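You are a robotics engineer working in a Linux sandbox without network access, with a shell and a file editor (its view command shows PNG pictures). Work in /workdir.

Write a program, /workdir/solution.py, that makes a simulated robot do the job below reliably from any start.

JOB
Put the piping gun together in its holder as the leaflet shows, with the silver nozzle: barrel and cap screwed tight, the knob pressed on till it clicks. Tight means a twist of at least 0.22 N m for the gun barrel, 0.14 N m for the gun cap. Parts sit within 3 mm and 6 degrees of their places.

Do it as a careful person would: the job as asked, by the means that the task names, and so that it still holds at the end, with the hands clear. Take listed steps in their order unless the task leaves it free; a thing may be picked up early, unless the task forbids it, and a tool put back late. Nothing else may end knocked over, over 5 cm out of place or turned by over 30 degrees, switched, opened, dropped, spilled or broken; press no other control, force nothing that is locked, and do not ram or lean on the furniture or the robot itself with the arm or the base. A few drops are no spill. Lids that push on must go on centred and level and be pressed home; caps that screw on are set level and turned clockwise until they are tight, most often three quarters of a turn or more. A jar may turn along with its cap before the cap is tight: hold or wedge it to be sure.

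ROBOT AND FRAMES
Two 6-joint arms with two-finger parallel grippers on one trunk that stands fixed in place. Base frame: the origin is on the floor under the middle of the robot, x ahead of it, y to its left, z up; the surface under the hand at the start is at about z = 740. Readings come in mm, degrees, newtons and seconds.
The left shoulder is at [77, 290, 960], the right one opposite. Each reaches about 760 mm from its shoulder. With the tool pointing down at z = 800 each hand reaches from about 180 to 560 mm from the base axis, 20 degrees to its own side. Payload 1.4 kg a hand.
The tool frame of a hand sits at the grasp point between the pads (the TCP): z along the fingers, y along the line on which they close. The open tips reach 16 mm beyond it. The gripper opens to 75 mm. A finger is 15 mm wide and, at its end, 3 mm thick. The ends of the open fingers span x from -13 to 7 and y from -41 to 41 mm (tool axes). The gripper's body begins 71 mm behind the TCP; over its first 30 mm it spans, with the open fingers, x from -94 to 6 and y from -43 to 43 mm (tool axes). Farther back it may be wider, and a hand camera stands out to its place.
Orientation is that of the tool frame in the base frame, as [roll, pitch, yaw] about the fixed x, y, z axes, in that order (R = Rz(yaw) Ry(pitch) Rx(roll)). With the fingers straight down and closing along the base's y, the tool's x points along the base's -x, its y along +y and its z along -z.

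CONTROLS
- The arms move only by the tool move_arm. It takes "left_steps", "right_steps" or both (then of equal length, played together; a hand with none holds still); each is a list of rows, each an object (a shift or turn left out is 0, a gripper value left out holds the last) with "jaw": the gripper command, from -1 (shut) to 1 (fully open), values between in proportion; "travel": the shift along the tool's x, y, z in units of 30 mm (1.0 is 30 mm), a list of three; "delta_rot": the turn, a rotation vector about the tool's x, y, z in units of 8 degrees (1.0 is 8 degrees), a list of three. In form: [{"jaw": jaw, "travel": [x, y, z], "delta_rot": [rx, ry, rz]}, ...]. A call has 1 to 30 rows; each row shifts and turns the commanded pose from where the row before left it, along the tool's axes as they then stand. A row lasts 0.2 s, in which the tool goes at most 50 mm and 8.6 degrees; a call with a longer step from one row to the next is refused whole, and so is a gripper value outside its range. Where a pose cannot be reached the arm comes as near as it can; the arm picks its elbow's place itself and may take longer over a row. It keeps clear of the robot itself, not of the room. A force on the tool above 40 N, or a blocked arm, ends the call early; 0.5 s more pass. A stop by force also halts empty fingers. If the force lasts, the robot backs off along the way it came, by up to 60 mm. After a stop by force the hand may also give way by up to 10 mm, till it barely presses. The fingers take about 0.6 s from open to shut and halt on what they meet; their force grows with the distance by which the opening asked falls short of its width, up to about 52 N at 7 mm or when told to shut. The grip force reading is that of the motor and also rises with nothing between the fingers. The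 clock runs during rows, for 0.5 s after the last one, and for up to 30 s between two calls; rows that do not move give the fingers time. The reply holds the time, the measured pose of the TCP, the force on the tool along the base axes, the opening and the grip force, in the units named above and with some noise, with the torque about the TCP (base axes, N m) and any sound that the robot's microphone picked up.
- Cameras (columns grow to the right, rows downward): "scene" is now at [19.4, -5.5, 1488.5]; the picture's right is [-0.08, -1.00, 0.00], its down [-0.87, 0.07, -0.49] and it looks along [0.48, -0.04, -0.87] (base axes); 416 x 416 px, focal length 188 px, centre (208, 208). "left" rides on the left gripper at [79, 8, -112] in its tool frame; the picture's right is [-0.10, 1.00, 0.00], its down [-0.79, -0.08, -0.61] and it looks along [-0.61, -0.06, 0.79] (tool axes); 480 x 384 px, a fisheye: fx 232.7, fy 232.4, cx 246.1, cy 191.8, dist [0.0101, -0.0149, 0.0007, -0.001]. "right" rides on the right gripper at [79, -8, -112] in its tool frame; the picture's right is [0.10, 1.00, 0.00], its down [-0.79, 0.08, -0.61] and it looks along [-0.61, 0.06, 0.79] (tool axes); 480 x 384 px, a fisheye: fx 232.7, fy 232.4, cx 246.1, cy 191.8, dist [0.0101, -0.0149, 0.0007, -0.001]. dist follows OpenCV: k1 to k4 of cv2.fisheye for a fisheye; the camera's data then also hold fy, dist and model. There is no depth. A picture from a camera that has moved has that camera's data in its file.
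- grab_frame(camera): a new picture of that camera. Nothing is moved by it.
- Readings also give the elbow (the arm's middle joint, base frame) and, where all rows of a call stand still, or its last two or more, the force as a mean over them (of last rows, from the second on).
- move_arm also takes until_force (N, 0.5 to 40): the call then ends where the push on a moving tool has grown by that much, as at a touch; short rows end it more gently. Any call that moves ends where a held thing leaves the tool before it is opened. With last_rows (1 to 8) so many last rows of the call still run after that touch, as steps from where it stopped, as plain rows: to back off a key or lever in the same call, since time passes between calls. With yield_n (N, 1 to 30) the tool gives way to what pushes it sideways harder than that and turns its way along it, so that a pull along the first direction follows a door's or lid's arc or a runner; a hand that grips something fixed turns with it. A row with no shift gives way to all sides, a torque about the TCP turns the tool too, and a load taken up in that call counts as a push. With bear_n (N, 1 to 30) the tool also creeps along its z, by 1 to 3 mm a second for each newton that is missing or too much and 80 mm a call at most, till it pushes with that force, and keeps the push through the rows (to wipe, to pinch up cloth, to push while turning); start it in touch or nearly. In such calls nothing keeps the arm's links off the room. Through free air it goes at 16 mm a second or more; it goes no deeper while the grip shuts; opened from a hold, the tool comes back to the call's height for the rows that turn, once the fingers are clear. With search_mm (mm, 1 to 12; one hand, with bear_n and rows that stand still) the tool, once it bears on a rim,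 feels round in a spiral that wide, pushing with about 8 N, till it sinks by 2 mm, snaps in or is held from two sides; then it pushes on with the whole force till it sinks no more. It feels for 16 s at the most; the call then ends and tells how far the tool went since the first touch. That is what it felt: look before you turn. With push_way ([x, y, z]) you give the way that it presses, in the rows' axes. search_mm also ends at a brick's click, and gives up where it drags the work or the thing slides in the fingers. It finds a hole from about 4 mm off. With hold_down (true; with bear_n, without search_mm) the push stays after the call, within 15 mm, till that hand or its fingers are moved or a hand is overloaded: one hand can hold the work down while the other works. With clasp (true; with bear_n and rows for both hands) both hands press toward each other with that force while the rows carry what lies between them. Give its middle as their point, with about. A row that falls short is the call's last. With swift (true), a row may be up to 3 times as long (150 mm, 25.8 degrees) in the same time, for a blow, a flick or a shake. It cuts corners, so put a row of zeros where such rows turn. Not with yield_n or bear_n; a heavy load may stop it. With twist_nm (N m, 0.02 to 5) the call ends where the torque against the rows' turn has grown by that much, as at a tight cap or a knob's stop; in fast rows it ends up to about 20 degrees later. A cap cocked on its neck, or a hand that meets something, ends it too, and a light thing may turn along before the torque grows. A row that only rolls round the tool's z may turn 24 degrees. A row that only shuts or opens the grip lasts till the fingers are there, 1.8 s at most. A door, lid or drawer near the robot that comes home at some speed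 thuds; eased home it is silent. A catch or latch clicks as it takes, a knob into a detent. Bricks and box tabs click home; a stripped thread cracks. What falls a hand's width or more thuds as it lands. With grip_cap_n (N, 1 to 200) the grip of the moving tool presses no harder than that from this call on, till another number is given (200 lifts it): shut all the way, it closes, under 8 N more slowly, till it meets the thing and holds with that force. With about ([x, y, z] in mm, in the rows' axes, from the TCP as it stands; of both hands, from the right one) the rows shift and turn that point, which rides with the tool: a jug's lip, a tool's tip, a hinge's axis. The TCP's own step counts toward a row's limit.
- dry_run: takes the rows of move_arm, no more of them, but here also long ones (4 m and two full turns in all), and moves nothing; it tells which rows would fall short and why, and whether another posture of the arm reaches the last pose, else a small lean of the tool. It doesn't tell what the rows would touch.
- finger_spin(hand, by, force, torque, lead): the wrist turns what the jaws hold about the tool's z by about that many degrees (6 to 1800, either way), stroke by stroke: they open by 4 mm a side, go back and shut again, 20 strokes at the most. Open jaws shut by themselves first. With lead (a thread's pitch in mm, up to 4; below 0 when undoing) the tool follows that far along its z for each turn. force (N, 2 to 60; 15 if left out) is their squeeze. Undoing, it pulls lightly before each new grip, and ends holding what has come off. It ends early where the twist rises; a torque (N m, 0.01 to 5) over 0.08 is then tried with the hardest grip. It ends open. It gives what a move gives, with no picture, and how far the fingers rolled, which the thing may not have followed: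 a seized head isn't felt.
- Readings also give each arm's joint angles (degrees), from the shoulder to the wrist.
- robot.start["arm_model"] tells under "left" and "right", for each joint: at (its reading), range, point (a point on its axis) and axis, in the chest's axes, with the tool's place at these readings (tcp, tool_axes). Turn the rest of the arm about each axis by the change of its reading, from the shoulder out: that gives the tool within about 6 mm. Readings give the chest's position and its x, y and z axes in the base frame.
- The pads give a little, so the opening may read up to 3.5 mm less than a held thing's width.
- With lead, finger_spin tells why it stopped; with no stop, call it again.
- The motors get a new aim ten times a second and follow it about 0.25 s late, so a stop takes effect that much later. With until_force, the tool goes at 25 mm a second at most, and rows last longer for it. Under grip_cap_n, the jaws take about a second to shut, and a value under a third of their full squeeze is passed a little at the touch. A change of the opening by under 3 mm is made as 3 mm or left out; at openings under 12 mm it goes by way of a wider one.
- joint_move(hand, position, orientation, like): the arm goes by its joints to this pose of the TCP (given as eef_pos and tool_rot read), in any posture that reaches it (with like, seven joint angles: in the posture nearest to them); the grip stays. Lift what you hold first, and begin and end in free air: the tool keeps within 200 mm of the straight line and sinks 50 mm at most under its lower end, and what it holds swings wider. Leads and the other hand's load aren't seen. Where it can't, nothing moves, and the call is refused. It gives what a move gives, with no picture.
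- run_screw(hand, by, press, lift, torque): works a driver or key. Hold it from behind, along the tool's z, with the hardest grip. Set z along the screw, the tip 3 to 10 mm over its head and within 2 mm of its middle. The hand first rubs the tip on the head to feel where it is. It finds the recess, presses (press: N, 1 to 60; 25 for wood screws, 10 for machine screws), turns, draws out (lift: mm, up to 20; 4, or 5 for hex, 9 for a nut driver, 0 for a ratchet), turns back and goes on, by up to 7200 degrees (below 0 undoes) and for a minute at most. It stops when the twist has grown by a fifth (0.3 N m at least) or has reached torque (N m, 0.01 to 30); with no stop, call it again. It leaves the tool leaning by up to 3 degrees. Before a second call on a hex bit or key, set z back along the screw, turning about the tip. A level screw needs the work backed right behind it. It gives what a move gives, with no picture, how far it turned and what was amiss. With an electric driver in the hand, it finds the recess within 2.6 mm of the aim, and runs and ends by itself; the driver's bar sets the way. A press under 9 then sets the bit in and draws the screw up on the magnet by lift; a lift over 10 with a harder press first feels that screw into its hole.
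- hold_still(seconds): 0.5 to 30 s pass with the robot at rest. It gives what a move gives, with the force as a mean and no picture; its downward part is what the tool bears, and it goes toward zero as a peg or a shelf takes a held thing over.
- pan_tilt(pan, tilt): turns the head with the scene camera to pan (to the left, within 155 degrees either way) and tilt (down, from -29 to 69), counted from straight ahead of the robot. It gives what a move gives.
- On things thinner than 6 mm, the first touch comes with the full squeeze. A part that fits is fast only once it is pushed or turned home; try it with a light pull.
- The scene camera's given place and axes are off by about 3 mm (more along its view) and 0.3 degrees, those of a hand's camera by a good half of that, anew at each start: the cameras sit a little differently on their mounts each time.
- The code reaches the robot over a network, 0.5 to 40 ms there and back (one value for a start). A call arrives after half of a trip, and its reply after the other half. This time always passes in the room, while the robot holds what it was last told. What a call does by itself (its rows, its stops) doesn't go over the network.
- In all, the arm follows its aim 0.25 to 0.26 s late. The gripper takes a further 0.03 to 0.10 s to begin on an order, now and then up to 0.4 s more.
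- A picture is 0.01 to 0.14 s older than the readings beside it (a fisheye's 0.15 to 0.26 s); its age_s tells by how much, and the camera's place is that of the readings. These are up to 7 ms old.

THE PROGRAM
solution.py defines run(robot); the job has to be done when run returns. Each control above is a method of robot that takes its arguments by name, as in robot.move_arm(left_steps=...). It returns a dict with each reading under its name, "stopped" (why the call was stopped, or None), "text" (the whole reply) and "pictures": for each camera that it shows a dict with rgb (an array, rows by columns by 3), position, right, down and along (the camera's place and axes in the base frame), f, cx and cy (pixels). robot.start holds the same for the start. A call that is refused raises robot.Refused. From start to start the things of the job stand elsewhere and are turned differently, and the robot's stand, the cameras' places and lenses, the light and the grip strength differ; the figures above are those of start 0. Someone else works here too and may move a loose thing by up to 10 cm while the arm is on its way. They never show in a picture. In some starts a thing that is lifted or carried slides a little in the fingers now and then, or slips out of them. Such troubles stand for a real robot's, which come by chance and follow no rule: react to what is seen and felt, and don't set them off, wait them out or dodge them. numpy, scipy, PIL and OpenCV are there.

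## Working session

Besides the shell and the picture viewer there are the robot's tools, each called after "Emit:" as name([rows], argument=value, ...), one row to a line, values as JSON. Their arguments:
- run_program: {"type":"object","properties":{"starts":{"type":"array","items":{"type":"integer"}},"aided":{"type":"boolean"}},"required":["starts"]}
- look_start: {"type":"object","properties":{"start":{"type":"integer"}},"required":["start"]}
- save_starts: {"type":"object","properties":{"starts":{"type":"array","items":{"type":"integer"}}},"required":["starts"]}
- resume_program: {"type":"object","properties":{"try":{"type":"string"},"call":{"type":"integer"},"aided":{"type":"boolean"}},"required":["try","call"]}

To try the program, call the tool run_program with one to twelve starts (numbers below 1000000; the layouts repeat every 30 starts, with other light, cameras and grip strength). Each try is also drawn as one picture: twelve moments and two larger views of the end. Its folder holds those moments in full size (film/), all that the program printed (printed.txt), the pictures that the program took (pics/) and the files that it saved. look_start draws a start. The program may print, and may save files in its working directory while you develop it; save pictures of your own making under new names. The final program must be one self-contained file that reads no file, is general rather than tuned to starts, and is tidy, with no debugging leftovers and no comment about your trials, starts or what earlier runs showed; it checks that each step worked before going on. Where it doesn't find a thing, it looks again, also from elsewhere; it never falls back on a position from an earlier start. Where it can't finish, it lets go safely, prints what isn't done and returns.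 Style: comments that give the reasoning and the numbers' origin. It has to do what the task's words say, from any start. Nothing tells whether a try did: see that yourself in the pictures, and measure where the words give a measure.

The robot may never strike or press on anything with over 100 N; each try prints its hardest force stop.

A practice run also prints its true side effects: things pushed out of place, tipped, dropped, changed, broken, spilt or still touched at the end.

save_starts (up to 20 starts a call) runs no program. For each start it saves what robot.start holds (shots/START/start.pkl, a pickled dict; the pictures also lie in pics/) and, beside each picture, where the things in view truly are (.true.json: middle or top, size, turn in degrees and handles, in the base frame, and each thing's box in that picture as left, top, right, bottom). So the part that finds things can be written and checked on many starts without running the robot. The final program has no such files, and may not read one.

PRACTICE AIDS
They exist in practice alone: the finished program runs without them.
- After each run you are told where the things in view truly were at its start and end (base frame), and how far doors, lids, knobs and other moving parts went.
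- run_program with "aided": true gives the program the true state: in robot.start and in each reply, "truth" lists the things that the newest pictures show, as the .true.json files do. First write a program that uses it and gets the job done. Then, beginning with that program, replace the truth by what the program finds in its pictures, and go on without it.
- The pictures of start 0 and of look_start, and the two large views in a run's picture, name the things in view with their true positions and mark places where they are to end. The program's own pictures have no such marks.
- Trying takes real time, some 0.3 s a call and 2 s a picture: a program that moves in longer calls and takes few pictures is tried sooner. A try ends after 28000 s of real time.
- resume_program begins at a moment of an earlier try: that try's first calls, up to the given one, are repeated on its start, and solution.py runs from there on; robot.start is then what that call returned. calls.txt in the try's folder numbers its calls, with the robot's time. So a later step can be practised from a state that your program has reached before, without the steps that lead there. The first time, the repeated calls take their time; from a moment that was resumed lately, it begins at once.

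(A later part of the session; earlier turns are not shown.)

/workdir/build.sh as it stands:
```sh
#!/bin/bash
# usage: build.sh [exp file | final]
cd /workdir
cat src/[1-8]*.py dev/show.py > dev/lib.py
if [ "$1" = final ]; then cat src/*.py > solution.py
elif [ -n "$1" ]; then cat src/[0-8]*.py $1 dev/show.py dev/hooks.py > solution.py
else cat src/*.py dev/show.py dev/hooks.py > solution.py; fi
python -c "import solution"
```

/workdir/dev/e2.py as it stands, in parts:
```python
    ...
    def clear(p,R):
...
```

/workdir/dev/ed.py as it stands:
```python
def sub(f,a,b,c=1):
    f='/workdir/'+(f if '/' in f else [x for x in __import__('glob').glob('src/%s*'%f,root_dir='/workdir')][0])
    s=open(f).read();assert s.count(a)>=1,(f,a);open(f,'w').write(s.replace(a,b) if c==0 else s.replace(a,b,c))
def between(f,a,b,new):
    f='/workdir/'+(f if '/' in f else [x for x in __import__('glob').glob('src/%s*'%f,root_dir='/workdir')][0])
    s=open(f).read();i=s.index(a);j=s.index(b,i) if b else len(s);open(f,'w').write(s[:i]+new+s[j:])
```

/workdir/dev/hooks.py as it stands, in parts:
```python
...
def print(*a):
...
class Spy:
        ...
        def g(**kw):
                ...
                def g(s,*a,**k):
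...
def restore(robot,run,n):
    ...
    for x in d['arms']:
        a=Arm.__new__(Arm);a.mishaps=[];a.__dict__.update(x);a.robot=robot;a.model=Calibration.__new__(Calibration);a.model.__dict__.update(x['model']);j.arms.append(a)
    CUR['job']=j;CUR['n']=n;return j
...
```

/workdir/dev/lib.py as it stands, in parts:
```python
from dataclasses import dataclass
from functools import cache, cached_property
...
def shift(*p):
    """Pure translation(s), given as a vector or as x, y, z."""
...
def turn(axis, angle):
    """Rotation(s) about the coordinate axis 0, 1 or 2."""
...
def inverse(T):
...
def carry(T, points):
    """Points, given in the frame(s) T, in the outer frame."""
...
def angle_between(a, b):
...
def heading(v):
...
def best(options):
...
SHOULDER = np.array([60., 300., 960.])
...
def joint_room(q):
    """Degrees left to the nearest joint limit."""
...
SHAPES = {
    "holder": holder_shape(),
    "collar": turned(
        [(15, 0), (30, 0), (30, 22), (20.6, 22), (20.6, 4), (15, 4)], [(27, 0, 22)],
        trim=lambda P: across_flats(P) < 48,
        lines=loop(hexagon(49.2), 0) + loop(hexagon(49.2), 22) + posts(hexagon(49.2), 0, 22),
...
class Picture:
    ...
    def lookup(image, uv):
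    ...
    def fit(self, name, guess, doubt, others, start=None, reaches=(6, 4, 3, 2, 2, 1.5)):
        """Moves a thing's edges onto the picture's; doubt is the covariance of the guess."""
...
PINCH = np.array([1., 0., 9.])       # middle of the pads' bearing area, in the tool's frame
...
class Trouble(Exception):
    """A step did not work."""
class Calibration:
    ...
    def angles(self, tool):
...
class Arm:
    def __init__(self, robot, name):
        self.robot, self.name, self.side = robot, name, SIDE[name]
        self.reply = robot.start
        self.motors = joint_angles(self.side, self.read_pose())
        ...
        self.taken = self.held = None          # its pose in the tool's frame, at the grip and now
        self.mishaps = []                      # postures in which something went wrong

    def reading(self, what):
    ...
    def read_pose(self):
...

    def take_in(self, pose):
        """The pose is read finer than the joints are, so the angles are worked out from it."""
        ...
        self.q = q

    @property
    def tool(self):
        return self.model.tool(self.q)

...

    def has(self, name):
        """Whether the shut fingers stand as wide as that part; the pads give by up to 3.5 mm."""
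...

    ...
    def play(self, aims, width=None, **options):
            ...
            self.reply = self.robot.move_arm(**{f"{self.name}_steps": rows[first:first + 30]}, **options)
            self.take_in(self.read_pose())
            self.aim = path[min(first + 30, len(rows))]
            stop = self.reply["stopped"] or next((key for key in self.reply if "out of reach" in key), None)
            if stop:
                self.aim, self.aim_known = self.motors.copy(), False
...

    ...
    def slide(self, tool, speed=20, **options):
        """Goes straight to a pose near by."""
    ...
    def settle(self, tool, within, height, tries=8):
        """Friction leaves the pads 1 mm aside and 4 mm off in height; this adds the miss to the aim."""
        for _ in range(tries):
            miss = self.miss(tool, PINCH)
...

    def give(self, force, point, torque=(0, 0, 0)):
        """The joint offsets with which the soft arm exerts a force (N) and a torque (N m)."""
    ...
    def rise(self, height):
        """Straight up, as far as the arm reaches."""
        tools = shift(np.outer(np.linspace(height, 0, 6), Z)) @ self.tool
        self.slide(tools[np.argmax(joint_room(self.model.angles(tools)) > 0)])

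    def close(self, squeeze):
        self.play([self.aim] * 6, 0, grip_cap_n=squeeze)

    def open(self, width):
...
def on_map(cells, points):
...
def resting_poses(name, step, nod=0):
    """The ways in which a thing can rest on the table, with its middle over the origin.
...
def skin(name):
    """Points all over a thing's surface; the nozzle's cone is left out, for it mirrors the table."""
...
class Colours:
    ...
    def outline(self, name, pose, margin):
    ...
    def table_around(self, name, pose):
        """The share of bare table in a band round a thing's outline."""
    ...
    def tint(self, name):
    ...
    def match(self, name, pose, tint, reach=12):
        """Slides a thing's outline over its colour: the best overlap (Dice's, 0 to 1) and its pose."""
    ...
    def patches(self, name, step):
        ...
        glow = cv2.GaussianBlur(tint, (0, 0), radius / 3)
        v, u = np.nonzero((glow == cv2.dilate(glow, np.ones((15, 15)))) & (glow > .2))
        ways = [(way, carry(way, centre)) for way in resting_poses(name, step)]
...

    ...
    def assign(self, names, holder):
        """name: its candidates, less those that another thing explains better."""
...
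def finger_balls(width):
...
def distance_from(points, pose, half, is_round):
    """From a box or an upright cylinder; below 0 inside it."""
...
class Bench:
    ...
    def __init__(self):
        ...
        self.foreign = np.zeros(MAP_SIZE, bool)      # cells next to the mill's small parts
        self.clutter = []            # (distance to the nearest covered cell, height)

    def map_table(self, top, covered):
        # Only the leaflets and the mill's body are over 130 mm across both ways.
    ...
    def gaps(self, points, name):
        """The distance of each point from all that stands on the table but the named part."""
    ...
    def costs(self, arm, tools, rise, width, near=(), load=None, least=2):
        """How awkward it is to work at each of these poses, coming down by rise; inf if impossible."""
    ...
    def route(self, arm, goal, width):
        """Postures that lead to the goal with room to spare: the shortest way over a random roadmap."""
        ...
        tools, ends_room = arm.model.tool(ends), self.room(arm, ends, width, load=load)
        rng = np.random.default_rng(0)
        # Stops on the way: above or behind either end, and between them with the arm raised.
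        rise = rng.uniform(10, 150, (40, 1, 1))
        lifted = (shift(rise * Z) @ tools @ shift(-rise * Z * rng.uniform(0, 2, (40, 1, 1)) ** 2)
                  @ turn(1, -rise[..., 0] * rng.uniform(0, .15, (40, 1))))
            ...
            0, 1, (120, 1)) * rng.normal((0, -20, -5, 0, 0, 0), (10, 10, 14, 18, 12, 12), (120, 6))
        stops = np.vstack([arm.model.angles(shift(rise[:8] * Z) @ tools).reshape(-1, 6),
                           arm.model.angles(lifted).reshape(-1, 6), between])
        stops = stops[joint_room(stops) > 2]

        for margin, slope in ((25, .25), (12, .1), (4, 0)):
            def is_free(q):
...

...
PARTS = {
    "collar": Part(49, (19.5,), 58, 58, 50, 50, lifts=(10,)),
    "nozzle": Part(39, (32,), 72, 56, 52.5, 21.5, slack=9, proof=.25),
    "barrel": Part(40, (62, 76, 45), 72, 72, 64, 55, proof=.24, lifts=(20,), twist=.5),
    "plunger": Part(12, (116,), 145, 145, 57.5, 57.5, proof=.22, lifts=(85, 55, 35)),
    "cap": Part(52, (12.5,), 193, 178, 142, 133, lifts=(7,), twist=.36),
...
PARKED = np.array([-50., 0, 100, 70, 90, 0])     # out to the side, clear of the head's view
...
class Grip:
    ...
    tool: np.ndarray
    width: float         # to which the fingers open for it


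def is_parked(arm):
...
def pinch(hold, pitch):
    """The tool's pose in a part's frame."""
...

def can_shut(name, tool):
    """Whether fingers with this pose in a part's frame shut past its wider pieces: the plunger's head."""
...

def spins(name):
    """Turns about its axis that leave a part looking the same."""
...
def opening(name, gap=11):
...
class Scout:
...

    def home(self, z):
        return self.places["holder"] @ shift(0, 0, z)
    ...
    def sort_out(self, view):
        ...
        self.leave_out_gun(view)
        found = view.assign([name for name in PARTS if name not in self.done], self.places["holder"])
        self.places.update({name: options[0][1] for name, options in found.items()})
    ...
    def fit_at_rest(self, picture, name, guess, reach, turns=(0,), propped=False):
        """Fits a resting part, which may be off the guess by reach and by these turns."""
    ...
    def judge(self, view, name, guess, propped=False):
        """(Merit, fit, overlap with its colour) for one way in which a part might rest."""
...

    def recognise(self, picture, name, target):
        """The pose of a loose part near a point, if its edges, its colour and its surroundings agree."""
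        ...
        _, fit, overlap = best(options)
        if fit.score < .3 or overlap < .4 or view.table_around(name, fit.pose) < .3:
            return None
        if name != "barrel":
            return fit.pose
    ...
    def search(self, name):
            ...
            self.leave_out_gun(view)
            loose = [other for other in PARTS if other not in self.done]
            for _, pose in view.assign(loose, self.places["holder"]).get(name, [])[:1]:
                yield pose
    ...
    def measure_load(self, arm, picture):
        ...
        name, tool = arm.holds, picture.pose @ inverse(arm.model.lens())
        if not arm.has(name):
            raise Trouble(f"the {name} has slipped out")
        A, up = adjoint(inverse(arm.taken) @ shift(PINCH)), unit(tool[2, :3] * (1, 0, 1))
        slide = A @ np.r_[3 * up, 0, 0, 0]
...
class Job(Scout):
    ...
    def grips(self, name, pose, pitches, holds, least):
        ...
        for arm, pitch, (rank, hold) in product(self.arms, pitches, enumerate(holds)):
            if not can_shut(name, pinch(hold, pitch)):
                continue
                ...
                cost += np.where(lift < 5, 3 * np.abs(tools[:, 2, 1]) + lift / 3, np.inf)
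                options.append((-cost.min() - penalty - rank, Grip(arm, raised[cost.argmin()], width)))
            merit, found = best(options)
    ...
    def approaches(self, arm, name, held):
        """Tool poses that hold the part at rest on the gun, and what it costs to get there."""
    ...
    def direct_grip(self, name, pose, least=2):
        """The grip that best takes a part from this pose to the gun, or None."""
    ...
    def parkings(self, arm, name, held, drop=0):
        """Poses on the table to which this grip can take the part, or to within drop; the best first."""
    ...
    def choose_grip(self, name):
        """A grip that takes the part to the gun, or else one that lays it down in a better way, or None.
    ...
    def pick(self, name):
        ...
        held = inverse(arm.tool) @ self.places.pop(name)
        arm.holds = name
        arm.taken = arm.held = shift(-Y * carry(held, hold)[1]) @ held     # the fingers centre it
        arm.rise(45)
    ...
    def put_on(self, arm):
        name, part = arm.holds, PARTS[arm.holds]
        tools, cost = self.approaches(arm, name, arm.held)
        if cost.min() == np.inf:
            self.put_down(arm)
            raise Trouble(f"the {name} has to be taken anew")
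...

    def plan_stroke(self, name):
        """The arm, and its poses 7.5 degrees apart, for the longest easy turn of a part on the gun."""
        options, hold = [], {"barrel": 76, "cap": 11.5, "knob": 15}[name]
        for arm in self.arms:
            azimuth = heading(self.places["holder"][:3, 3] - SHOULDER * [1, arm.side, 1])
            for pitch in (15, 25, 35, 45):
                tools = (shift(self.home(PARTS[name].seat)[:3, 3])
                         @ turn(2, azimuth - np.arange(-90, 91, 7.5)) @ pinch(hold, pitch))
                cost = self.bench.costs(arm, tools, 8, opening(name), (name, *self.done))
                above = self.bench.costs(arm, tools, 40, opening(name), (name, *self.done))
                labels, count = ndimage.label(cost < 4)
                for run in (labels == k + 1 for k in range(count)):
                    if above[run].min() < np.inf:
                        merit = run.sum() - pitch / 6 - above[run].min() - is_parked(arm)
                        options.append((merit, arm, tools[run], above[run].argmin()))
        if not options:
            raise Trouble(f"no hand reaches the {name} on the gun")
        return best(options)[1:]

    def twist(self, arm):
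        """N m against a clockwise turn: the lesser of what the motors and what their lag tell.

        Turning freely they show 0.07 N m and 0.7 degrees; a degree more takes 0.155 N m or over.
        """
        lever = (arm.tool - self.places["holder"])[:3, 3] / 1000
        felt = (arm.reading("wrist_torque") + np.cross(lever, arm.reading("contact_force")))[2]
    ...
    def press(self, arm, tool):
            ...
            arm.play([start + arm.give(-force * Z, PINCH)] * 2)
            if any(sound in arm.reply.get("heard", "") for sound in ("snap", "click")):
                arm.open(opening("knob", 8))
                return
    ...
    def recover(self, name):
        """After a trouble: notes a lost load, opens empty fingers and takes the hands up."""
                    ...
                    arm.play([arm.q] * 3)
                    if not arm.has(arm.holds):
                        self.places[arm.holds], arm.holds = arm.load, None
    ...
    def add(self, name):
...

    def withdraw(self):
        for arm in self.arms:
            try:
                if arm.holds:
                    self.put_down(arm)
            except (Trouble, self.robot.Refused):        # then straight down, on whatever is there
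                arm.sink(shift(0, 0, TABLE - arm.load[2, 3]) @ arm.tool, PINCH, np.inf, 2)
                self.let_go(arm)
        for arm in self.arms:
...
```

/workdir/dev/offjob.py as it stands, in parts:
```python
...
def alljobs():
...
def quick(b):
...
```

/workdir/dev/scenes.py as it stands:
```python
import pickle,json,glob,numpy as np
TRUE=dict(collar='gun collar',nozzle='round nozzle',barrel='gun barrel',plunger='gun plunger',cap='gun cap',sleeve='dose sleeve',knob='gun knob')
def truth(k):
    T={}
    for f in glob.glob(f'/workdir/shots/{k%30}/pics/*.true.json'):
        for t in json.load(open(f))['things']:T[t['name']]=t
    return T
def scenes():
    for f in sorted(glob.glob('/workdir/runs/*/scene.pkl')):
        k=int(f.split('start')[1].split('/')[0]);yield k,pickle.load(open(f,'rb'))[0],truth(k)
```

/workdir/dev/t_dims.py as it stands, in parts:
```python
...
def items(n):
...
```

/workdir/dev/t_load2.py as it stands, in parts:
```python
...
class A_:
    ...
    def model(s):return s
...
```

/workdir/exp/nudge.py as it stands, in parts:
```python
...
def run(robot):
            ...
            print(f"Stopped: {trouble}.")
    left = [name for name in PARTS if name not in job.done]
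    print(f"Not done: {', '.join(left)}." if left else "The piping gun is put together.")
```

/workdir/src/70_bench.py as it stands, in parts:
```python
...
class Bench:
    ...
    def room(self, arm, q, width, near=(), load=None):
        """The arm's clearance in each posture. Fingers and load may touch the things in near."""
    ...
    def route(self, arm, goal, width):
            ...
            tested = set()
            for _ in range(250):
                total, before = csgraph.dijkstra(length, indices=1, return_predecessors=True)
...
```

View /workdir/v/a.png

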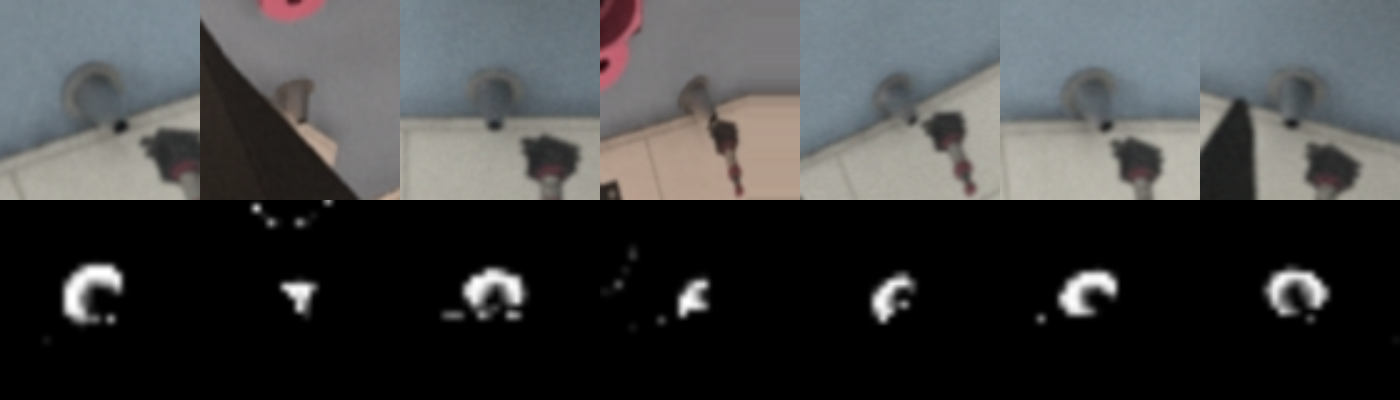

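```bash
cd /workdir; cp -r src /tmp/src_before; PYTHONPATH=dev python - <<'E'
from ed import *
# A: the knob
sub('50','''        self.mishaps = []                      # postures in which something went wrong
''','''        self.span = 0.                         # its width between the pads
        self.mishaps = []                      # postures in which something went wrong
        self.heard = ""                        # the sounds during its moves
''')
sub('50','''            self.take_in(self.read_pose())
            self.aim = path[min(first + 30, len(rows))]
''','''            self.take_in(self.read_pose())
            self.heard += self.reply.get("heard", "")
            self.aim = path[min(first + 30, len(rows))]
''')
between('50','''    def has(self, name):''','''    @property
    def load''','''    def spans(self, width):
        """Whether the shut fingers stand that wide; the pads give by up to 3.5 mm."""
        return abs(self.width - width) < 5

''')
between('50','''        tools = shift(np.outer(np.linspace(height, 0, 6), Z))''','''    def close(''','''        tools = shift(np.outer(np.linspace(height, 0, 5, endpoint=False), Z)) @ self.tool
        reached = joint_room(self.model.angles(tools)) > 0
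        if reached.any():
            self.slide(tools[reached.argmax()])

''')
sub('80','''        if not arm.has(name):
            raise Trouble(f"the {name} has slipped out")''','''        if not arm.spans(arm.span):
            raise Trouble(f"the {name} has slipped out")''')
sub('80','''        if not arm.has(name):
            raise Trouble(f"the fingers have not got the {name}")
        held = ''','''        if not arm.spans(width_at(name, grip.hold)):
            raise Trouble(f"the fingers have not got the {name}")
        held = ''')
sub('80','''        arm.holds = name
''','''        arm.holds, arm.span = name, width_at(name, grip.hold)
''')
sub('80','''        if not arm.has(name):
            raise Trouble(f"the fingers have not got the {name}")
        angle = twist''','''        if not arm.spans(PARTS[name].width):
            raise Trouble(f"the fingers have not got the {name}")
        angle = twist''')
sub('80','if not arm.has(arm.holds):','if not arm.spans(arm.span):')
sub('80','''    width: float         # to which the fingers open for it
''','''    hold: float          # z on the part
    width: float         # to which the fingers open for it
''')
sub('80','Grip(arm, raised[cost.argmin()], width)','Grip(arm, raised[cost.argmin()], hold, width)')
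between('80','def can_shut(','def spins(','''def width_at(name, hold):
    """Between the pads. A nozzle that stands on its flange can only be taken by its cone."""
    return 23 if name == "nozzle" and hold < 30 else PARTS[name].width


def can_shut(name, hold, pitch):
    """Whether the fingers shut there without meeting a wider piece, such as the plunger's head."""
    width = width_at(name, hold)
    balls = finger_balls(width)
    points = carry(pinch(hold, pitch), balls[:, :3])
    return all((distance_from(points, shift(centre), half, True) > balls[:, 3] + 4).all()
               for centre, half, _ in SHAPES[name].blocks if 2 * half[0] > width + 10)


''')
sub('80','can_shut(name, pinch(hold, pitch))','can_shut(name, hold, pitch)')
sub('80','slack=9, proof=.25)','slack=9, proof=.25, lifts=(14,))')
between('80','''    def plan_stroke(''','''    def twist(''','''    def plan_stroke(self, name):
        """The arm, its poses 7.5 degrees apart round a part on the gun, and the one to come down to.

        A part that screws wants the longest easy turn. The knob wants the least lean: its 18 N bend
        the wrist by a third of the lean, and from 12 degrees on the arm counts as blocked.
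        """
        options, hold = [], {"barrel": 76, "cap": 11.5, "knob": 15}[name]
        for arm in self.arms:
            azimuth = heading(self.places["holder"][:3, 3] - SHOULDER * [1, arm.side, 1])
            for pitch in (15, 25, 35, 45):
                tools = (shift(self.home(PARTS[name].seat)[:3, 3])
                         @ turn(2, azimuth - np.arange(-90, 91, 7.5)) @ pinch(hold, pitch))
                cost = self.bench.costs(arm, tools, 8, opening(name), (name, *self.done))
                above = self.bench.costs(arm, tools, 40, opening(name), (name, *self.done))
                labels, count = ndimage.label(cost < 4)
                for run in (labels == k + 1 for k in range(count)):
                    if above[run].min() < np.inf:
                        gain = run.sum() - pitch / 6 if PARTS[name].twist else -pitch / 2
                        options.append((gain - above[run].min() - is_parked(arm),
                                        arm, tools[run], above[run].argmin()))
        if not options:
            raise Trouble(f"no hand reaches the {name} on the gun")
        return best(options)[1:]

''')
sub('80','''            if any(sound in arm.reply.get("heard", "") for sound in ("snap", "click")):
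''','''            if any(sound in either.heard for sound in ("snap", "click") for either in self.arms):
''')
sub('80','''        name, part = arm.holds, PARTS[arm.holds]
        tools, cost = self.approaches''','''        name, part = arm.holds, PARTS[arm.holds]
        for either in self.arms:             # only a click from now on tells that this part is home
            either.heard = ""
        tools, cost = self.approaches''')
sub('80','''    def withdraw(self):
        for arm in self.arms:
            try:
                if arm.holds:
''','''    def withdraw(self):
        for name in self.missing()[:1]:
            with suppress(Trouble, self.robot.Refused):
                self.recover(name)
        for arm in self.arms:
            try:
                if arm.holds:
''')
sub('80','''    def home(self, z):''','''    def missing(self):
        return [name for name in PARTS if name not in self.done]

    def home(self, z):''')
sub('80','view.assign([name for name in PARTS if name not in self.done], self.places["holder"])','view.assign(self.missing(), self.places["holder"])')
sub('80','''            loose = [other for other in PARTS if other not in self.done]
            for _, pose in view.assign(loose, self.places["holder"])''','''            for _, pose in view.assign(self.missing(), self.places["holder"])''')
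sub('90','''    left = [name for name in PARTS if name not in job.done]
''','''    left = job.missing()
''')
sub('00','from dataclasses','from contextlib import suppress\nfrom dataclasses')
# B: routes
sub('70','''        rng = np.random.default_rng(0)
        # Stops on the way: above or behind either end, and between them with the arm raised.
        rise = rng.uniform(10, 150, (40, 1, 1))
''','''        # Stops on the way: above or behind either end, drawn in from it toward the shoulder, and
        # between the two with the arm raised.
        rng = self.rng
        rise = rng.uniform(10, 150, (40, 1, 1))
        inward = (SHOULDER * [1, arm.side, 1] - tools[:, :3, 3]) * (1, 1, 0)
        drawn = shift(rng.uniform(0, .5, (20, 1, 1)) * inward + rng.uniform(0, 90, (20, 1, 1)) * Z) @ tools
''')
sub('70','''        stops = np.vstack([arm.model.angles(shift(rise[:8] * Z) @ tools).reshape(-1, 6),
                           arm.model.angles(lifted).reshape(-1, 6), between])
''','''        near_ends = arm.model.angles(np.vstack([shift(rise[:8] * Z) @ tools, lifted, drawn]))
        stops = np.vstack([near_ends.reshape(-1, 6), between])
''')
sub('70','''        self.clutter = []            # (distance to the nearest covered cell, height)
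''','''        self.clutter = []            # (distance to the nearest covered cell, height)
        self.rng = np.random.default_rng(0)
''')
# C: neighbours
sub('80','''    def recognise(self''','''    def is_neighbour(self, view, name, fit):
        """Whether another loose part, known to be there in the picture, explains the place better."""
        pixels = view.pixels(carry(fit.pose, skin(name)))
        return any(Picture.lookup(view.outline(other, pose, 6), pixels).mean() > .5
                   and self.fit_at_rest(view.picture, other, pose, 10).score > fit.score
                   for other, pose in self.places.items() if other != name and other in self.missing())

    def recognise(self''')
sub('80','''        if fit.score < .3 or overlap < .4 or view.table_around(name, fit.pose) < .3:
            return None
''','''        if (fit.score < .3 or overlap < .4 or view.table_around(name, fit.pose) < .3
                or self.is_neighbour(view, name, fit)):
            return None
''')
# E
sub('60','& (glow > .2))','& (glow > .07))')
E
./build.sh; cd dev; python t_tmp.py; cat > t_plan.py <<'E'
from offjob import *
import collections
out=collections.Counter()
for k,(b,T) in alljobs().items():
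    j=quick(b);h=j.places['holder'];j.places.clear();j.places['holder']=h
    for n in PARTS:j.places[n]=j.home(PARTS[n].seat)
    j.done=list(PARTS)[:-1]
    arm,tools,m=j.plan_stroke('knob');arm.q=arm.model.angles(tools[m])
    out[(round(h[0,3]/50)*50,round(angle_between(tools[m][:3,2],-Z)),round(np.abs(arm.give(-18*Z,PINCH)[3:]).max()))]+=1
print(sorted(out.items()))
E
python t_plan.py
```

```text
163 [385.  85.] dist 340 [] []
167 [353. 207.] dist 564 [] []
171 [243. 170.] dist 388 [] []
175 [459. 182.] dist 582 [] []
179 [263. 260.] dist 490 [] []
182 [416. 183.] dist 493 [] []
197 [359. 125.] dist 395 [('0.65', array([426., -12.]))] []
216 [330. 213.] dist 573 [] []
220 [208. 165.] dist 392 [] []
224 [363. 232.] dist 653 [] []
228 [221. 265.] dist 477 [] []
231 [311. 250.] dist 527 [] []
[((400, 15, 2), 12), ((450, 15, 2), 9), ((450, 25, 7), 4), ((500, 15, 2), 2), ((500, 25, 7), 3)]Traceback (most recent call last):
  File "<stdin>", line 120, in <module>
  File "/workdir/dev/ed.py", line 3, in sub
    s=open(f).read();assert s.count(a)>=1,(f,a);open(f,'w').write(s.replace(a,b) if c==0 else s.replace(a,b,c))
                            ^^^^^^^^^^^^^
AssertionError: ('/workdir/src/00_head.py', 'from dataclasses')
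```

```bash
cd /workdir; PYTHONPATH=dev python - <<'E'
from ed import *
sub('10','from dataclasses','from contextlib import suppress\nfrom dataclasses')
# B: routes
sub('70','''        rng = np.random.default_rng(0)
        # Stops on the way: above or behind either end, and between them with the arm raised.
        rise = rng.uniform(10, 150, (40, 1, 1))
''','''        # Stops on the way: above or behind either end, drawn in from it toward the shoulder, and
        # between the two with the arm raised.
        rng = self.rng
        rise = rng.uniform(10, 150, (40, 1, 1))
        inward = (SHOULDER * [1, arm.side, 1] - tools[:, :3, 3]) * (1, 1, 0)
        drawn = shift(rng.uniform(0, .5, (20, 1, 1)) * inward + rng.uniform(0, 90, (20, 1, 1)) * Z) @ tools
''')
sub('70','''        stops = np.vstack([arm.model.angles(shift(rise[:8] * Z) @ tools).reshape(-1, 6),
                           arm.model.angles(lifted).reshape(-1, 6), between])
''','''        near_ends = arm.model.angles(np.vstack([shift(rise[:8] * Z) @ tools, lifted, drawn]))
        stops = np.vstack([near_ends.reshape(-1, 6), between])
''')
sub('70','''        self.clutter = []            # (distance to the nearest covered cell, height)
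''','''        self.clutter = []            # (distance to the nearest covered cell, height)
        self.rng = np.random.default_rng(0)
''')
# C: neighbours
sub('80','''    def recognise(self''','''    def is_neighbour(self, view, name, fit):
        """Whether another loose part, known to be there in the picture, explains the place better."""
        pixels = view.pixels(carry(fit.pose, skin(name)))
        return any(Picture.lookup(view.outline(other, pose, 6), pixels).mean() > .5
                   and self.fit_at_rest(view.picture, other, pose, 10).score > fit.score
                   for other, pose in self.places.items() if other != name and other in self.missing())

    def recognise(self''')
sub('80','''        if fit.score < .3 or overlap < .4 or view.table_around(name, fit.pose) < .3:
            return None
''','''        if (fit.score < .3 or overlap < .4 or view.table_around(name, fit.pose) < .3
                or self.is_neighbour(view, name, fit)):
            return None
''')
# E
sub('60','& (glow > .2))','& (glow > .07))')
E
./build.sh; cd dev; python t_tmp.py; timeout 400 python t_rec3.py 035.234 035.223 035.239 | cut -c1-130
```

```text
163 [385.  85.] dist 340 [('0.55', array([681., 264.]))] ['0.55']
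167 [353. 207.] dist 564 [] []
171 [243. 170.] dist 388 [('0.58', array([682., 258.]))] ['0.58']
175 [459. 182.] dist 582 [] []
179 [263. 260.] dist 490 [] []
182 [416. 183.] dist 493 [] []
197 [359. 125.] dist 395 [('0.65', array([426., -12.])), ('0.56', array([646., 223.]))] ['0.56']
216 [330. 213.] dist 573 [] []
220 [208. 165.] dist 392 [('0.56', array([681., 255.]))] ['0.56']
224 [363. 232.] dist 653 [] []
228 [221. 265.] dist 477 [] []
231 [311. 250.] dist 527 [] []
035_start234 201 nozzle WRONG 0.31 [406. -20. 752.] tilt 67 head 163 ([686.0, 258.0, 757.0], 180) 1s
035_start234 258 nozzle WRONG 0.43 [411. -12. 752.] tilt 67 head -152 ([686.0, 258.0, 757.0], 180) 1s
035_start234 261 nozzle WRONG 0.48 [350.  28. 756.] tilt 0 head 109 ([686.0, 258.0, 757.0], 180) 1s
035_start234 274 nozzle WRONG 0.44 [404. -32. 752.] tilt 67 head 125 ([686.0, 258.0, 757.0], 180) 1s
035_start234 358 nozzle WRONG 0.28 [391. -17. 752.] tilt 67 head -41 ([686.0, 258.0, 757.0], 180) 1s
035_start234 361 nozzle WRONG 0.51 [347.  56. 752.] tilt 67 head -73 ([686.0, 258.0, 757.0], 180) 1s
035_start234 365 nozzle WRONG 0.47 [361.  31. 752.] tilt 67 head 140 ([686.0, 258.0, 757.0], 180) 1s
035_start234 368 nozzle WRONG 0.43 [356.  26. 752.] tilt 67 head 130 ([686.0, 258.0, 757.0], 180) 1s
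035_start234 450 nozzle WRONG 0.52 [325. 113. 752.] tilt 67 head 113 ([686.0, 258.0, 757.0], 180) 1s
035_start234 453 nozzle WRONG 0.43 [371.  60. 752.] tilt 67 head 158 ([686.0, 258.0, 757.0], 180) 1s
035_start234 456 nozzle WRONG 0.49 [313. 141. 752.] tilt 67 head -62 ([686.0, 258.0, 757.0], 180) 1s
035_start234 459 nozzle WRONG 0.49 [328. 119. 757.] tilt 180 head 104 ([686.0, 258.0, 757.0], 180) 1s
035_start234 462 nozzle WRONG 0.40 [327. 117. 752.] tilt 67 head 120 ([686.0, 258.0, 757.0], 180) 1s
035_start239 196 nozzle WRONG 0.77 [329.  60. 752.] tilt 67 head 113 ([326.0, 63.0, 757.0], 180) 1s
035_start239 218 nozzle WRONG 0.74 [277.  78. 757.] tilt 180 head -93 None 1s
035_start239 221 nozzle WRONG 0.70 [278.  79. 757.] tilt 180 head 89 None 1s
035_start239 292 nozzle WRONG 0.71 [ 278. -111.  757.] tilt 180 head -52 None 0s
035_start239 295 nozzle WRONG 0.54 [ 278. -111.  757.] tilt 180 head -46 None 0s
[(('collar', 'ok'), 7), (('nozzle', 'WRONG'), 18), (('nozzle', 'none'), 71), (('nozzle', 'ok'), 17)]
```

```bash
cd /workdir/dev; cat > t_nb.py <<'E'
import sys
import offjob
from offjob import *
def nb(self,view,name,fit):
    pixels=view.pixels(carry(fit.pose,skin(name)))
    for o,pose in self.places.items():
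        if o!=name and o in self.missing():
            c=Picture.lookup(view.outline(o,pose,6),pixels).mean()
            if c>.1:
                m,f,ov=self.judge(view,o,pose);m0=fit.score+.5*view.match(name,fit.pose,view.tint(name),reach=1)[0]
                c2=Picture.lookup(view.outline(o,f.pose,4),pixels).mean()
                print('    ',S.CUR.get('k',''),name,'%.2f/%.2f'%(fit.score,m0),o,'cover %.2f->%.2f'%(c,c2),'plain %.2f judge %.2f ov %.2f merit %.2f'%(self.fit_at_rest(view.picture,o,pose,10).score,f.score,ov,m))
    return False
Job.is_neighbour=nb
exec(open('t_rec3.py').read())
E
timeout 500 python t_nb.py 035.234:190-370 035.234:450-462 | cut -c1-110 | awk '/^    /{l=l $0;next}{if($0!~/^\[/)print $2,$4,l;l=""}' | cut -c1-150
```

```text
201 WRONG       nozzle 0.42/0.75 barrel cover 1.00->1.00 plain 0.28 judge 0.28 ov 0.98 merit 0.77
204 WRONG       nozzle 0.42/0.76 plunger cover 1.00->1.00 plain 0.68 judge 0.68 ov 0.97 merit 1.17
207 WRONG       nozzle 0.41/0.80 plunger cover 1.00->1.00 plain 0.81 judge 0.81 ov 0.97 merit 1.29
213 WRONG       nozzle 0.46/0.69 plunger cover 1.00->1.00 plain 0.81 judge 0.81 ov 0.83 merit 1.22
240 WRONG       nozzle 0.57/0.94 plunger cover 0.99->0.99 plain 0.71 judge 0.71 ov 0.90 merit 1.16
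243 WRONG       nozzle 0.43/0.77 plunger cover 1.00->0.99 plain 0.59 judge 0.59 ov 0.75 merit 0.96
258 WRONG       nozzle 0.65/0.96 barrel cover 1.00->1.00 plain 0.23 judge 0.23 ov 0.88 merit 0.67      nozzle 0.65/0.96 plunger cover 0.20->0.00 plain
261 WRONG       nozzle 0.48/0.82 barrel cover 1.00->1.00 plain 0.37 judge 0.37 ov 0.98 merit 0.86
274 WRONG       nozzle 0.66/1.00 barrel cover 1.00->1.00 plain 0.28 judge 0.28 ov 0.98 merit 0.77
278 WRONG       nozzle 0.49/0.86 plunger cover 1.00->1.00 plain 0.76 judge 0.76 ov 0.96 merit 1.24
281 WRONG       nozzle 0.55/0.94 plunger cover 0.99->0.98 plain 0.81 judge 0.81 ov 0.83 merit 1.22
284 WRONG       nozzle 0.36/0.75 plunger cover 1.00->0.99 plain 0.69 judge 0.69 ov 0.89 merit 1.14
314 WRONG       nozzle 0.33/0.72 plunger cover 1.00->1.00 plain 0.72 judge 0.72 ov 0.88 merit 1.16
322 WRONG       nozzle 0.32/0.70 plunger cover 1.00->1.00 plain 0.70 judge 0.70 ov 0.83 merit 1.12
325 WRONG       nozzle 0.41/0.82 plunger cover 1.00->1.00 plain 0.78 judge 0.78 ov 0.78 merit 1.17
328 WRONG       nozzle 0.50/0.89 plunger cover 1.00->1.00 plain 0.76 judge 0.76 ov 0.89 merit 1.20
337 WRONG       nozzle 0.40/0.75 plunger cover 0.89->0.96 plain 0.63 judge 0.63 ov 0.76 merit 1.01
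340 WRONG       nozzle 0.37/0.75 plunger cover 1.00->1.00 plain 0.73 judge 0.73 ov 0.82 merit 1.14
343 WRONG       nozzle 0.55/0.94 plunger cover 1.00->1.00 plain 0.69 judge 0.69 ov 0.97 merit 1.17
346 WRONG       nozzle 0.34/0.76 plunger cover 1.00->1.00 plain 0.65 judge 0.65 ov 0.79 merit 1.05
355 WRONG       nozzle 0.55/0.91 plunger cover 1.00->0.98 plain 0.76 judge 0.76 ov 0.78 merit 1.15
358 WRONG       nozzle 0.42/0.77 barrel cover 1.00->1.00 plain 0.17 judge 0.17 ov 0.87 merit 0.60
361 WRONG       nozzle 0.76/1.10 barrel cover 1.00->1.00 plain 0.27 judge 0.27 ov 0.98 merit 0.76
365 WRONG       nozzle 0.70/1.04 barrel cover 1.00->1.00 plain 0.21 judge 0.17 ov 0.95 merit 0.65
368 WRONG       nozzle 0.64/0.99 barrel cover 1.00->1.00 plain 0.12 judge 0.20 ov 0.98 merit 0.69
450 WRONG       nozzle 0.79/1.13 barrel cover 1.00->1.00 plain 0.18 judge 0.18 ov 0.98 merit 0.67
453 WRONG       nozzle 0.56/0.90 barrel cover 1.00->1.00 plain 0.29 judge 0.29 ov 0.98 merit 0.78
456 WRONG       nozzle 0.74/1.10 barrel cover 1.00->1.00 plain 0.33 judge 0.33 ov 0.98 merit 0.82
459 WRONG       nozzle 0.49/0.84 barrel cover 1.00->1.00 plain 0.16 judge 0.16 ov 0.98 merit 0.65
462 WRONG       nozzle 0.60/0.95 barrel cover 1.00->1.00 plain 0.30 judge 0.30 ov 0.98 merit 0.79
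```

```bash
cd /workdir; PYTHONPATH=dev python - <<'E'
from ed import *
between('80','    def is_neighbour(','    def recognise(','''    def rival(self, view, name, pose):
        """The best overlap with its own colour of another loose part that was seen at that place."""
        pixels = view.pixels(carry(pose, skin(name)))
        return max([view.match(other, place, view.tint(other))[0] for other, place in self.places.items()
                    if other != name and other in self.missing()
                    and Picture.lookup(view.outline(other, place, 6), pixels).mean() > .5], default=0)

''')
sub('80','''        if (fit.score < .3 or overlap < .4 or view.table_around(name, fit.pose) < .3
                or self.is_neighbour(view, name, fit)):
''','''        if (fit.score < .3 or overlap < max(.4, self.rival(view, name, fit.pose))
                or view.table_around(name, fit.pose) < .3):
''')
E
./build.sh; cd dev; (timeout 570 python t_rec3.py 035.234 035.223 035.212 035.217 035.228 031.145 | cut -c1-130 > /tmp/o1.txt &); timeout 570 python t_rec3.py '034.*' 031.126 031.132 031.140 032.153 | cut -c1-130; sleep 20; cat /tmp/o1.txt
```

```text
034_start195 147 barrel miss 0.30 ([302.0, 1.0, 760.0], 90) 4s
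034_start201 132 nozzle WRONG 0.78 [ 516. -193.  753.] tilt 67 head -168 ([487.0, -204.0, 757.0], 0) 1s
031_start126 563 plunger WRONG 0.51 [ 240. -138.  751.] tilt 95 head -168 ([220.0, -145.0, 749.0], 98) 1s
031_start132 583 cap WRONG 0.64 [408. 724. 786.] tilt 57 head 90 ([546.0, 64.0, 749.0], 0) 1s
031_start132 586 cap WRONG 0.68 [432. 713. 783.] tilt 45 head 90 ([546.0, 64.0, 749.0], 0) 1s
031_start132 589 cap WRONG 0.47 [411. 750. 766.] tilt 71 head 91 ([546.0, 64.0, 749.0], 0) 1s
031_start132 592 cap WRONG 0.69 [414. 732. 777.] tilt 59 head 91 ([546.0, 64.0, 749.0], 0) 1s
031_start140 124 nozzle WRONG 0.28 [289. 440. 752.] tilt 67 head -18 ([453.0, -200.0, 752.0], 68) 0s
031_start140 127 nozzle WRONG 0.36 [273. 468. 753.] tilt 86 head -91 ([453.0, -200.0, 752.0], 68) 1s
031_start140 257 barrel miss 0.27 ([242.0, -157.0, 760.0], 90) 4s
032_start153 265 barrel miss 0.33 ([431.0, 220.0, 778.0], 63) 3s
[(('barrel', 'miss'), 3), (('barrel', 'none'), 6), (('barrel', 'ok'), 118), (('cap', 'WRONG'), 4), (('cap', 'ok'), 14), (('collar'
035_start234 325 nozzle WRONG 0.44 [ 370. -102.  752.] tilt 67 head 168 ([686.0, 258.0, 757.0], 180) 1s
035_start234 346 nozzle WRONG 0.35 [ 370. -100.  757.] tilt 180 head 121 None 2s
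035_start223 196 nozzle WRONG 0.37 [ 568. -155.  752.] tilt 67 head 149 None 2s
035_start223 199 nozzle WRONG 0.48 [ 569. -154.  730.] tilt 9 head -144 None 2s
035_start223 279 nozzle WRONG 0.40 [ 568. -153.  757.] tilt 180 head -11 None 2s
035_start223 313 nozzle WRONG 0.42 [ 553. -174.  758.] tilt 111 head 77 None 2s
035_start223 319 nozzle WRONG 0.51 [ 570. -160.  752.] tilt 67 head 168 None 1s
035_start223 359 nozzle WRONG 0.45 [ 564. -166.  752.] tilt 67 head 137 None 1s
035_start223 368 nozzle WRONG 0.48 [ 568. -167.  755.] tilt 173 head -55 None 2s
035_start223 420 nozzle WRONG 0.34 [ 542. -172.  783.] tilt 119 head -144 None 1s
035_start223 423 nozzle WRONG 0.37 [ 558. -162.  736.] tilt 8 head 92 None 2s
035_start212 446 barrel miss 0.26 ([360.0, 206.0, 760.0], 90) 3s
035_start217 228 barrel miss 0.30 ([597.0, 19.0, 760.0], 90) 4s
031_start145 129 collar WRONG 0.41 [387. 677. 790.] tilt 55 head 89 ([375.0, -239.0, 765.0], 90) 2s
031_start145 432 nozzle WRONG 0.88 [489.   5. 753.] tilt 67 head 131 ([474.0, 21.0, 757.0], 0) 1s
031_start145 527 nozzle WRONG 0.29 [327. 480. 752.] tilt 67 head 177 ([386.0, -1.0, 799.0], 0) 1s
031_start145 530 nozzle WRONG 0.30 [294. 484. 752.] tilt 66 head 90 ([386.0, -1.0, 799.0], 0) 0s
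031_start145 541 nozzle WRONG 0.37 [302. 479. 752.] tilt 67 head -15 ([386.0, -1.0, 799.0], 0) 0s
031_start145 544 nozzle WRONG 0.34 [300. 482. 753.] tilt 58 head -5 ([386.0, -1.0, 799.0], 0) 1s
031_start145 547 nozzle WRONG 0.27 [298. 489. 752.] tilt 67 head 90 ([386.0, -1.0, 799.0], 0) 1s
031_start145 550 nozzle WRONG 0.29 [329. 478. 752.] tilt 67 head -170 ([386.0, -1.0, 799.0], 0) 1s
[(('barrel', 'miss'), 2), (('barrel', 'ok'), 8), (('cap', 'ok'), 4), (('collar', 'WRONG'), 1), (('collar', 'none'), 1), (('collar'
```

```bash
cd /workdir; PYTHONPATH=dev python - <<'E'
from ed import *
between('80','    def rival(','    def recognise(','''    def is_neighbour(self, view, name, fit, overlap):
        """Whether another loose part that was seen at that place fits its colour or its edges better."""
        pixels = view.pixels(carry(fit.pose, skin(name)))
        rivals = [(other, pose) for other, pose in self.places.items()
                  if other != name and other in self.missing()
                  and Picture.lookup(view.outline(other, pose, 6), pixels).mean() > .5]
        return any(view.match(other, pose, view.tint(other))[0] > overlap
                   or self.fit_at_rest(view.picture, other, pose, 10).score > fit.score
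                   for other, pose in rivals)

''')
sub('80','''        if (fit.score < .3 or overlap < max(.4, self.rival(view, name, fit.pose))
                or view.table_around(name, fit.pose) < .3):
''','''        if (fit.score < .3 or overlap < .4 or view.table_around(name, fit.pose) < .3
                or self.is_neighbour(view, name, fit, overlap)):
''')
E
./build.sh; cd dev; cat > t_route2.py <<'E'
# routes for parts that lie anywhere
from offjob import *
import time
np.set_printoptions(precision=0)
rng=np.random.default_rng(int(sys.argv[1]));n=bad=nogrip=0;t0=time.time();kinds={}
def tryroute(j,arm,goal,w,tag):
    global n,bad
    n+=1
    for k in range(3):
        try:j.bench.route(arm,goal,w);break
        except Trouble:pass
    else:k=3
    if k:bad+=1;print(tag,'fails',k,arm.q,goal,flush=True)
J=alljobs()
while time.time()-t0<float(sys.argv[2]):
    b,T=J[rng.integers(30)];j=quick(b);name=rng.choice(['barrel','barrel','plunger','nozzle','nozzle','cap','knob','collar'])
    for o in PARTS:
        if o==name:break
        j.places[o]=j.home(PARTS[o].seat);j.done.append(o)
    ways=resting_poses(name,10);way=ways[1] if name=='nozzle' and rng.random()<.7 else ways[rng.integers(len(ways))]
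    p=j.places['holder'][:2,3]+rng.uniform((-200,-280),(200,280));pose=shift(*p,0)@way
    if j.bench.gaps(carry(pose,skin(name)[::20]),name).min()<2 or not on_map(j.bench.open_cells,pose[:3,3]):continue
    j.places[name]=pose;g=j.choose_grip(name);key=(str(name),round(pose[2,2]));kinds.setdefault(key,[0,0])[0]+=1
    if not g:kinds[key][1]+=1;print('nogrip',name,pose[:3,3],key);continue
    arm=g.arm;q=arm.model.angles(shift(0,0,45)@g.tool);tryroute(j,arm,q,75,name+' to grip')
    arm.q=q;arm.holds=name;arm.held=inverse(g.tool)@j.places.pop(name);part=PARTS[name]
    tools,cost=j.approaches(arm,name,arm.held)
    if cost.min()<np.inf:goal=shift(0,0,part.clear+20-part.rest)@tools[cost.argmin()];tag=' to gun'
    else:
        poses=j.parkings(arm,name,arm.held);goal=shift(0,0,45)@next((p for p in poses if j.direct_grip(name,p)),poses[0])@inverse(arm.held);tag=' to park'
    goal=arm.model.angles(goal);tryroute(j,arm,goal,part.width,name+tag)
    arm.q=goal;arm.holds=None;tryroute(j,arm,PARKED,part.width+14,name+' home')
print(n,'routes',bad,'bad',sorted(kinds.items()))
E
(timeout 575 python t_route2.py 1 420 > /tmp/o1.txt 2>&1 &); timeout 200 python t_rec3.py 035.234 035.223 | cut -c1-130;  timeout 370 python t_route2.py 2 300; sleep 15; cat /tmp/o1.txt
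```

```text
[(('collar', 'ok'), 5), (('nozzle', 'none'), 82), (('nozzle', 'ok'), 2)]
nogrip cap [674.  45. 766.] ('cap', 0)
plunger to park fails 3 [ 56.  31. 107.  31.  64. -19.] [-13.  51.  69.  40.  86. -12.]
nogrip plunger [186. -31. 757.] ('plunger', 0)
nozzle to park fails 2 [ 4. 66. 50. 67. 60. 83.] [-12.  22. 134.  41.  65.  55.]
plunger to park fails 1 [56. 38. 96. 55. 87. 16.] [ 28.  56.  63.  56. 104. -60.]
477 routes 3 bad [(('barrel', -1), [1, 0]), (('barrel', 0), [20, 0]), (('barrel', 1), [1, 0]), (('cap', 0), [32, 1]), (('cap', 1), [1, 0]), (('collar', 0), [22, 0]), (('knob', -1), [3, 0]), (('knob', 0), [22, 0]), (('nozzle', -1), [31, 0]), (('nozzle', 0), [10, 0]), (('nozzle', 1), [1, 0]), (('plunger', 0), [17, 1])]
collar to grip fails 2 [-50.   0. 100.  70.  90.   0.] [ 42.  55.  74.   6.  58. -68.]
cap to gun fails 3 [ -1.  63.  45.  77.  81. -32.] [ 62.  21. 134. -65. 172.  -0.]
```

```bash
cd /workdir/dev; cat /tmp/o1.txt | tail -12 | cut -c1-200; sed -i "s|    if k:bad+=1;|    if k:pickle.dump((dict(j.bench.__dict__),arm.name,arm.q,arm.holds,arm.held,goal,w,tag),open('/tmp/rf_%s_%d.pkl'%(sys.argv[1],n),'wb'))\n    if k:bad+=1;|" t_route2.py; rm -f /tmp/rf_*; (timeout 560 python t_route2.py 1 500 > /tmp/o1.txt 2>&1 &); timeout 560 python t_route2.py 2 500 > /tmp/o2.txt 2>&1; sleep 10; ls /tmp/rf_*
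```

```text
collar to grip fails 2 [-50.   0. 100.  70.  90.   0.] [ 42.  55.  74.   6.  58. -68.]
cap to gun fails 3 [ -1.  63.  45.  77.  81. -32.] [ 62.  21. 134. -65. 172.  -0.]
knob to park fails 2 [54. 52. 83. 74. 83. 12.] [ -4.  35. 107.  12.  48. -53.]
/tmp/rf_1_424.pkl
/tmp/rf_1_569.pkl
/tmp/rf_1_605.pkl
/tmp/rf_1_674.pkl
/tmp/rf_1_683.pkl
/tmp/rf_1_695.pkl
/tmp/rf_2_104.pkl
/tmp/rf_2_188.pkl
/tmp/rf_2_47.pkl
```

```bash
cd /workdir/dev; grep -h "routes\|nogrip" /tmp/o1.txt /tmp/o2.txt | cut -c1-60; cat > t_route3.py <<'E'
from offjob import *
import glob,time
np.set_printoptions(precision=0)
for f in sorted(glob.glob('/tmp/rf_*.pkl')):
    b,name,q,holds,held,goal,w,tag=pickle.load(open(f,'rb'));j=quick(b);arm=j.arms[name=='right'];arm.q,arm.holds,arm.held=q,holds,held
    load=(holds,held) if holds else None;out=[];t0=time.process_time()
    for k in range(3):
        try:out.append(len(j.bench.route(arm,goal,w)))
        except Trouble:out.append(0)
    print(tag,'ends',j.bench.room(arm,np.array([q,goal]),w,load=load),out,'%.1fs'%((time.process_time()-t0)/3),flush=True)
E
python t_route3.py; cd ..; sed -i 's/for _ in range(250):/for _ in range(250 if slope else 2000):/' src/70_bench.py; ./build.sh; cd dev; echo; timeout 400 python t_route3.py
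```

```text
780 routes 7 bad [(('barrel', -1), [4, 0]), (('barrel', 0), 
nogrip cap [674.  45. 766.] ('cap', 0)
nogrip plunger [186. -31. 757.] ('plunger', 0)
nogrip knob [544.  97. 751.] ('knob', 0)
nogrip nozzle [616.  79. 773.] ('nozzle', -1)
855 routes 3 bad [(('barrel', -1), [2, 0]), (('barrel', 0), 
collar to grip ends [172.  10.] [2, 0, 2] 2.3s
cap to gun ends [11. 27.] [0, 0, 0] 5.8s
knob to park ends [27. 36.] [0, 2, 0] 3.5s
cap to park ends [ 2. 44.] [2, 2, 2] 2.5s
plunger to park ends [ 6. 42.] [0, 0, 0] 10.6s
nozzle to park ends [-7. 43.] [0, 0, 3] 4.9s
barrel to park ends [ 7. 23.] [3, 2, 3] 4.4s
nozzle to park ends [21. 32.] [2, 0, 2] 4.2s
plunger to park ends [ 5. 24.] [2, 0, 2] 3.2s
plunger to park ends [18. 42.] [0, 0, 0] 5.2s

collar to grip ends [172.  10.] [2, 2, 2] 2.7s
cap to gun ends [11. 27.] [3, 3, 3] 9.2s
knob to park ends [27. 36.] [2, 2, 3] 4.7s
cap to park ends [ 2. 44.] [2, 2, 2] 2.4s
plunger to park ends [ 6. 42.] [3, 3, 3] 19.6s
nozzle to park ends [-7. 43.] [3, 3, 3] 5.1s
barrel to park ends [ 7. 23.] [3, 2, 3] 4.1s
nozzle to park ends [21. 32.] [2, 2, 2] 4.8s
plunger to park ends [ 5. 24.] [2, 2, 2] 3.6s
plunger to park ends [18. 42.] [3, 3, 3] 14.3s
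```

```bash
cd /workdir; PYTHONPATH=dev python - <<'E'
from ed import *
sub('70','for margin, slope in ((25, .25), (12, .1), (4, 0)):','for margin, slope, tries in ((25, .25, 250), (12, .1, 500), (4, 0, 2500)):')
sub('70','for _ in range(250 if slope else 2000):','for _ in range(tries):')
E
for r in 239 234 217 212; do ls runs/035_start$r | grep snap | tr -dc '0-9\n' | sort -n | tr '\n' ' '; echo; done
grep -h "^186 " runs/035_start239/calls.txt; grep -h "^150 " runs/035_start234/calls.txt;  grep -h "^261 " runs/035_start217/calls.txt; grep -h "^1061 " runs/035_start212/calls.txt
cat > exp/res.py <<'E'


def run(robot):
    for r, n in CASES:
        t = float([l for l in open(f'/workdir/runs/{r}/calls.txt') if l.startswith(f'{n} ')][0].split()[1])
        if abs(t - robot.start['t']) < .3:
            break
    job = restore(robot, r, n)
    for name in job.missing()[:1]:
        for attempt in range(6):
            try:
                if attempt:
                    job.recover(name)
                job.add(name)
                print(f"The {name} is in place.")
                break
            except (Trouble, robot.Refused) as trouble:
                print(f"Trouble: {trouble}.")
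    job.withdraw()
CASES=[('035_start239',186),('035_start234',150),('035_start217',261),('035_start212',1061)]
E
sed -i 's/a.mishaps=\[\];/a.mishaps=[];a.heard="";a.span=0;/' dev/hooks.py; ./build.sh exp/res.py
```

```text
45 70 117 137 150 187 211 230 248 268 286 305 
45 57 81 125 151 185 234 251 268 331 349 444 491 
43 70 120 146 191 221 261 281 283 285 287 
44 68 101 372 395 440 455 479 658 682 718 766 791 968 991 1038 1061 1126 1151 1185 1208 1230 1257 1290 1318 
186 288.9 s move_arm
150 231.4 s move_arm
261 440.3 s move_arm
1061 1381.4 s move_arm
```

```bash
cd /workdir; sed -i "s/('035_start239',186),('035_start234',150)/('035_start239',187),('035_start234',151)/" exp/res.py; ./build.sh exp/res.py
```

```text
(no output)
```

Emit:
resume_program(try="035_start239", call=187, aided=true)

```text
start 239: the program ran to its end; ended at 608 s after 169 calls; force stops 0; side effects: none; picture: runs/036_start239/film.png
truly, at the start (base frame, mm): gun collar middle [227.0, 260.0, 752.0], turned 168.0 degrees; round nozzle middle [269.0, 63.0, 757.0], turned 25.0 degrees; gun plunger middle [260.0, 172.0, 807.0], turned -2.0 degrees; dose sleeve middle [559.0, 140.0, 751.0], turned 56.0 degrees; gun barrel middle [457.0, 24.0, 760.0], turned -99.0 degrees; gun cap middle [448.0, -89.0, 749.0], turned 115.0 degrees; gun knob middle [519.0, -64.0, 752.0], turned -170.0 degrees; star nozzle middle [375.0, 254.0, 762.0], turned -90.0 degrees; nozzle block middle [375.0, 290.0, 750.0], turned -90.0 degrees; mill crank middle [290.0, 590.0, 749.0], turned 0.0 degrees
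truly, at the end (base frame, mm): 
209 Trouble: stopped in row 4 (right hand): the held thing left the tool; the commanded pose is now the measured one.
235 Trouble: stopped in row 4 (right hand): the held thing left the tool; the commanded pose is now the measured one.
262 Trouble: stopped in row 4 (left hand): the held thing left the tool; the commanded pose is now the measured one.
292 Trouble: stopped in row 4 (right hand): the held thing left the tool; the commanded pose is now the measured one.
324 Trouble: stopped in row 4 (left hand): the held thing left the tool; the commanded pose is now the measured one.
349 Trouble: stopped in row 4 (left hand): the held thing left the tool; the commanded pose is now the measured one.
```

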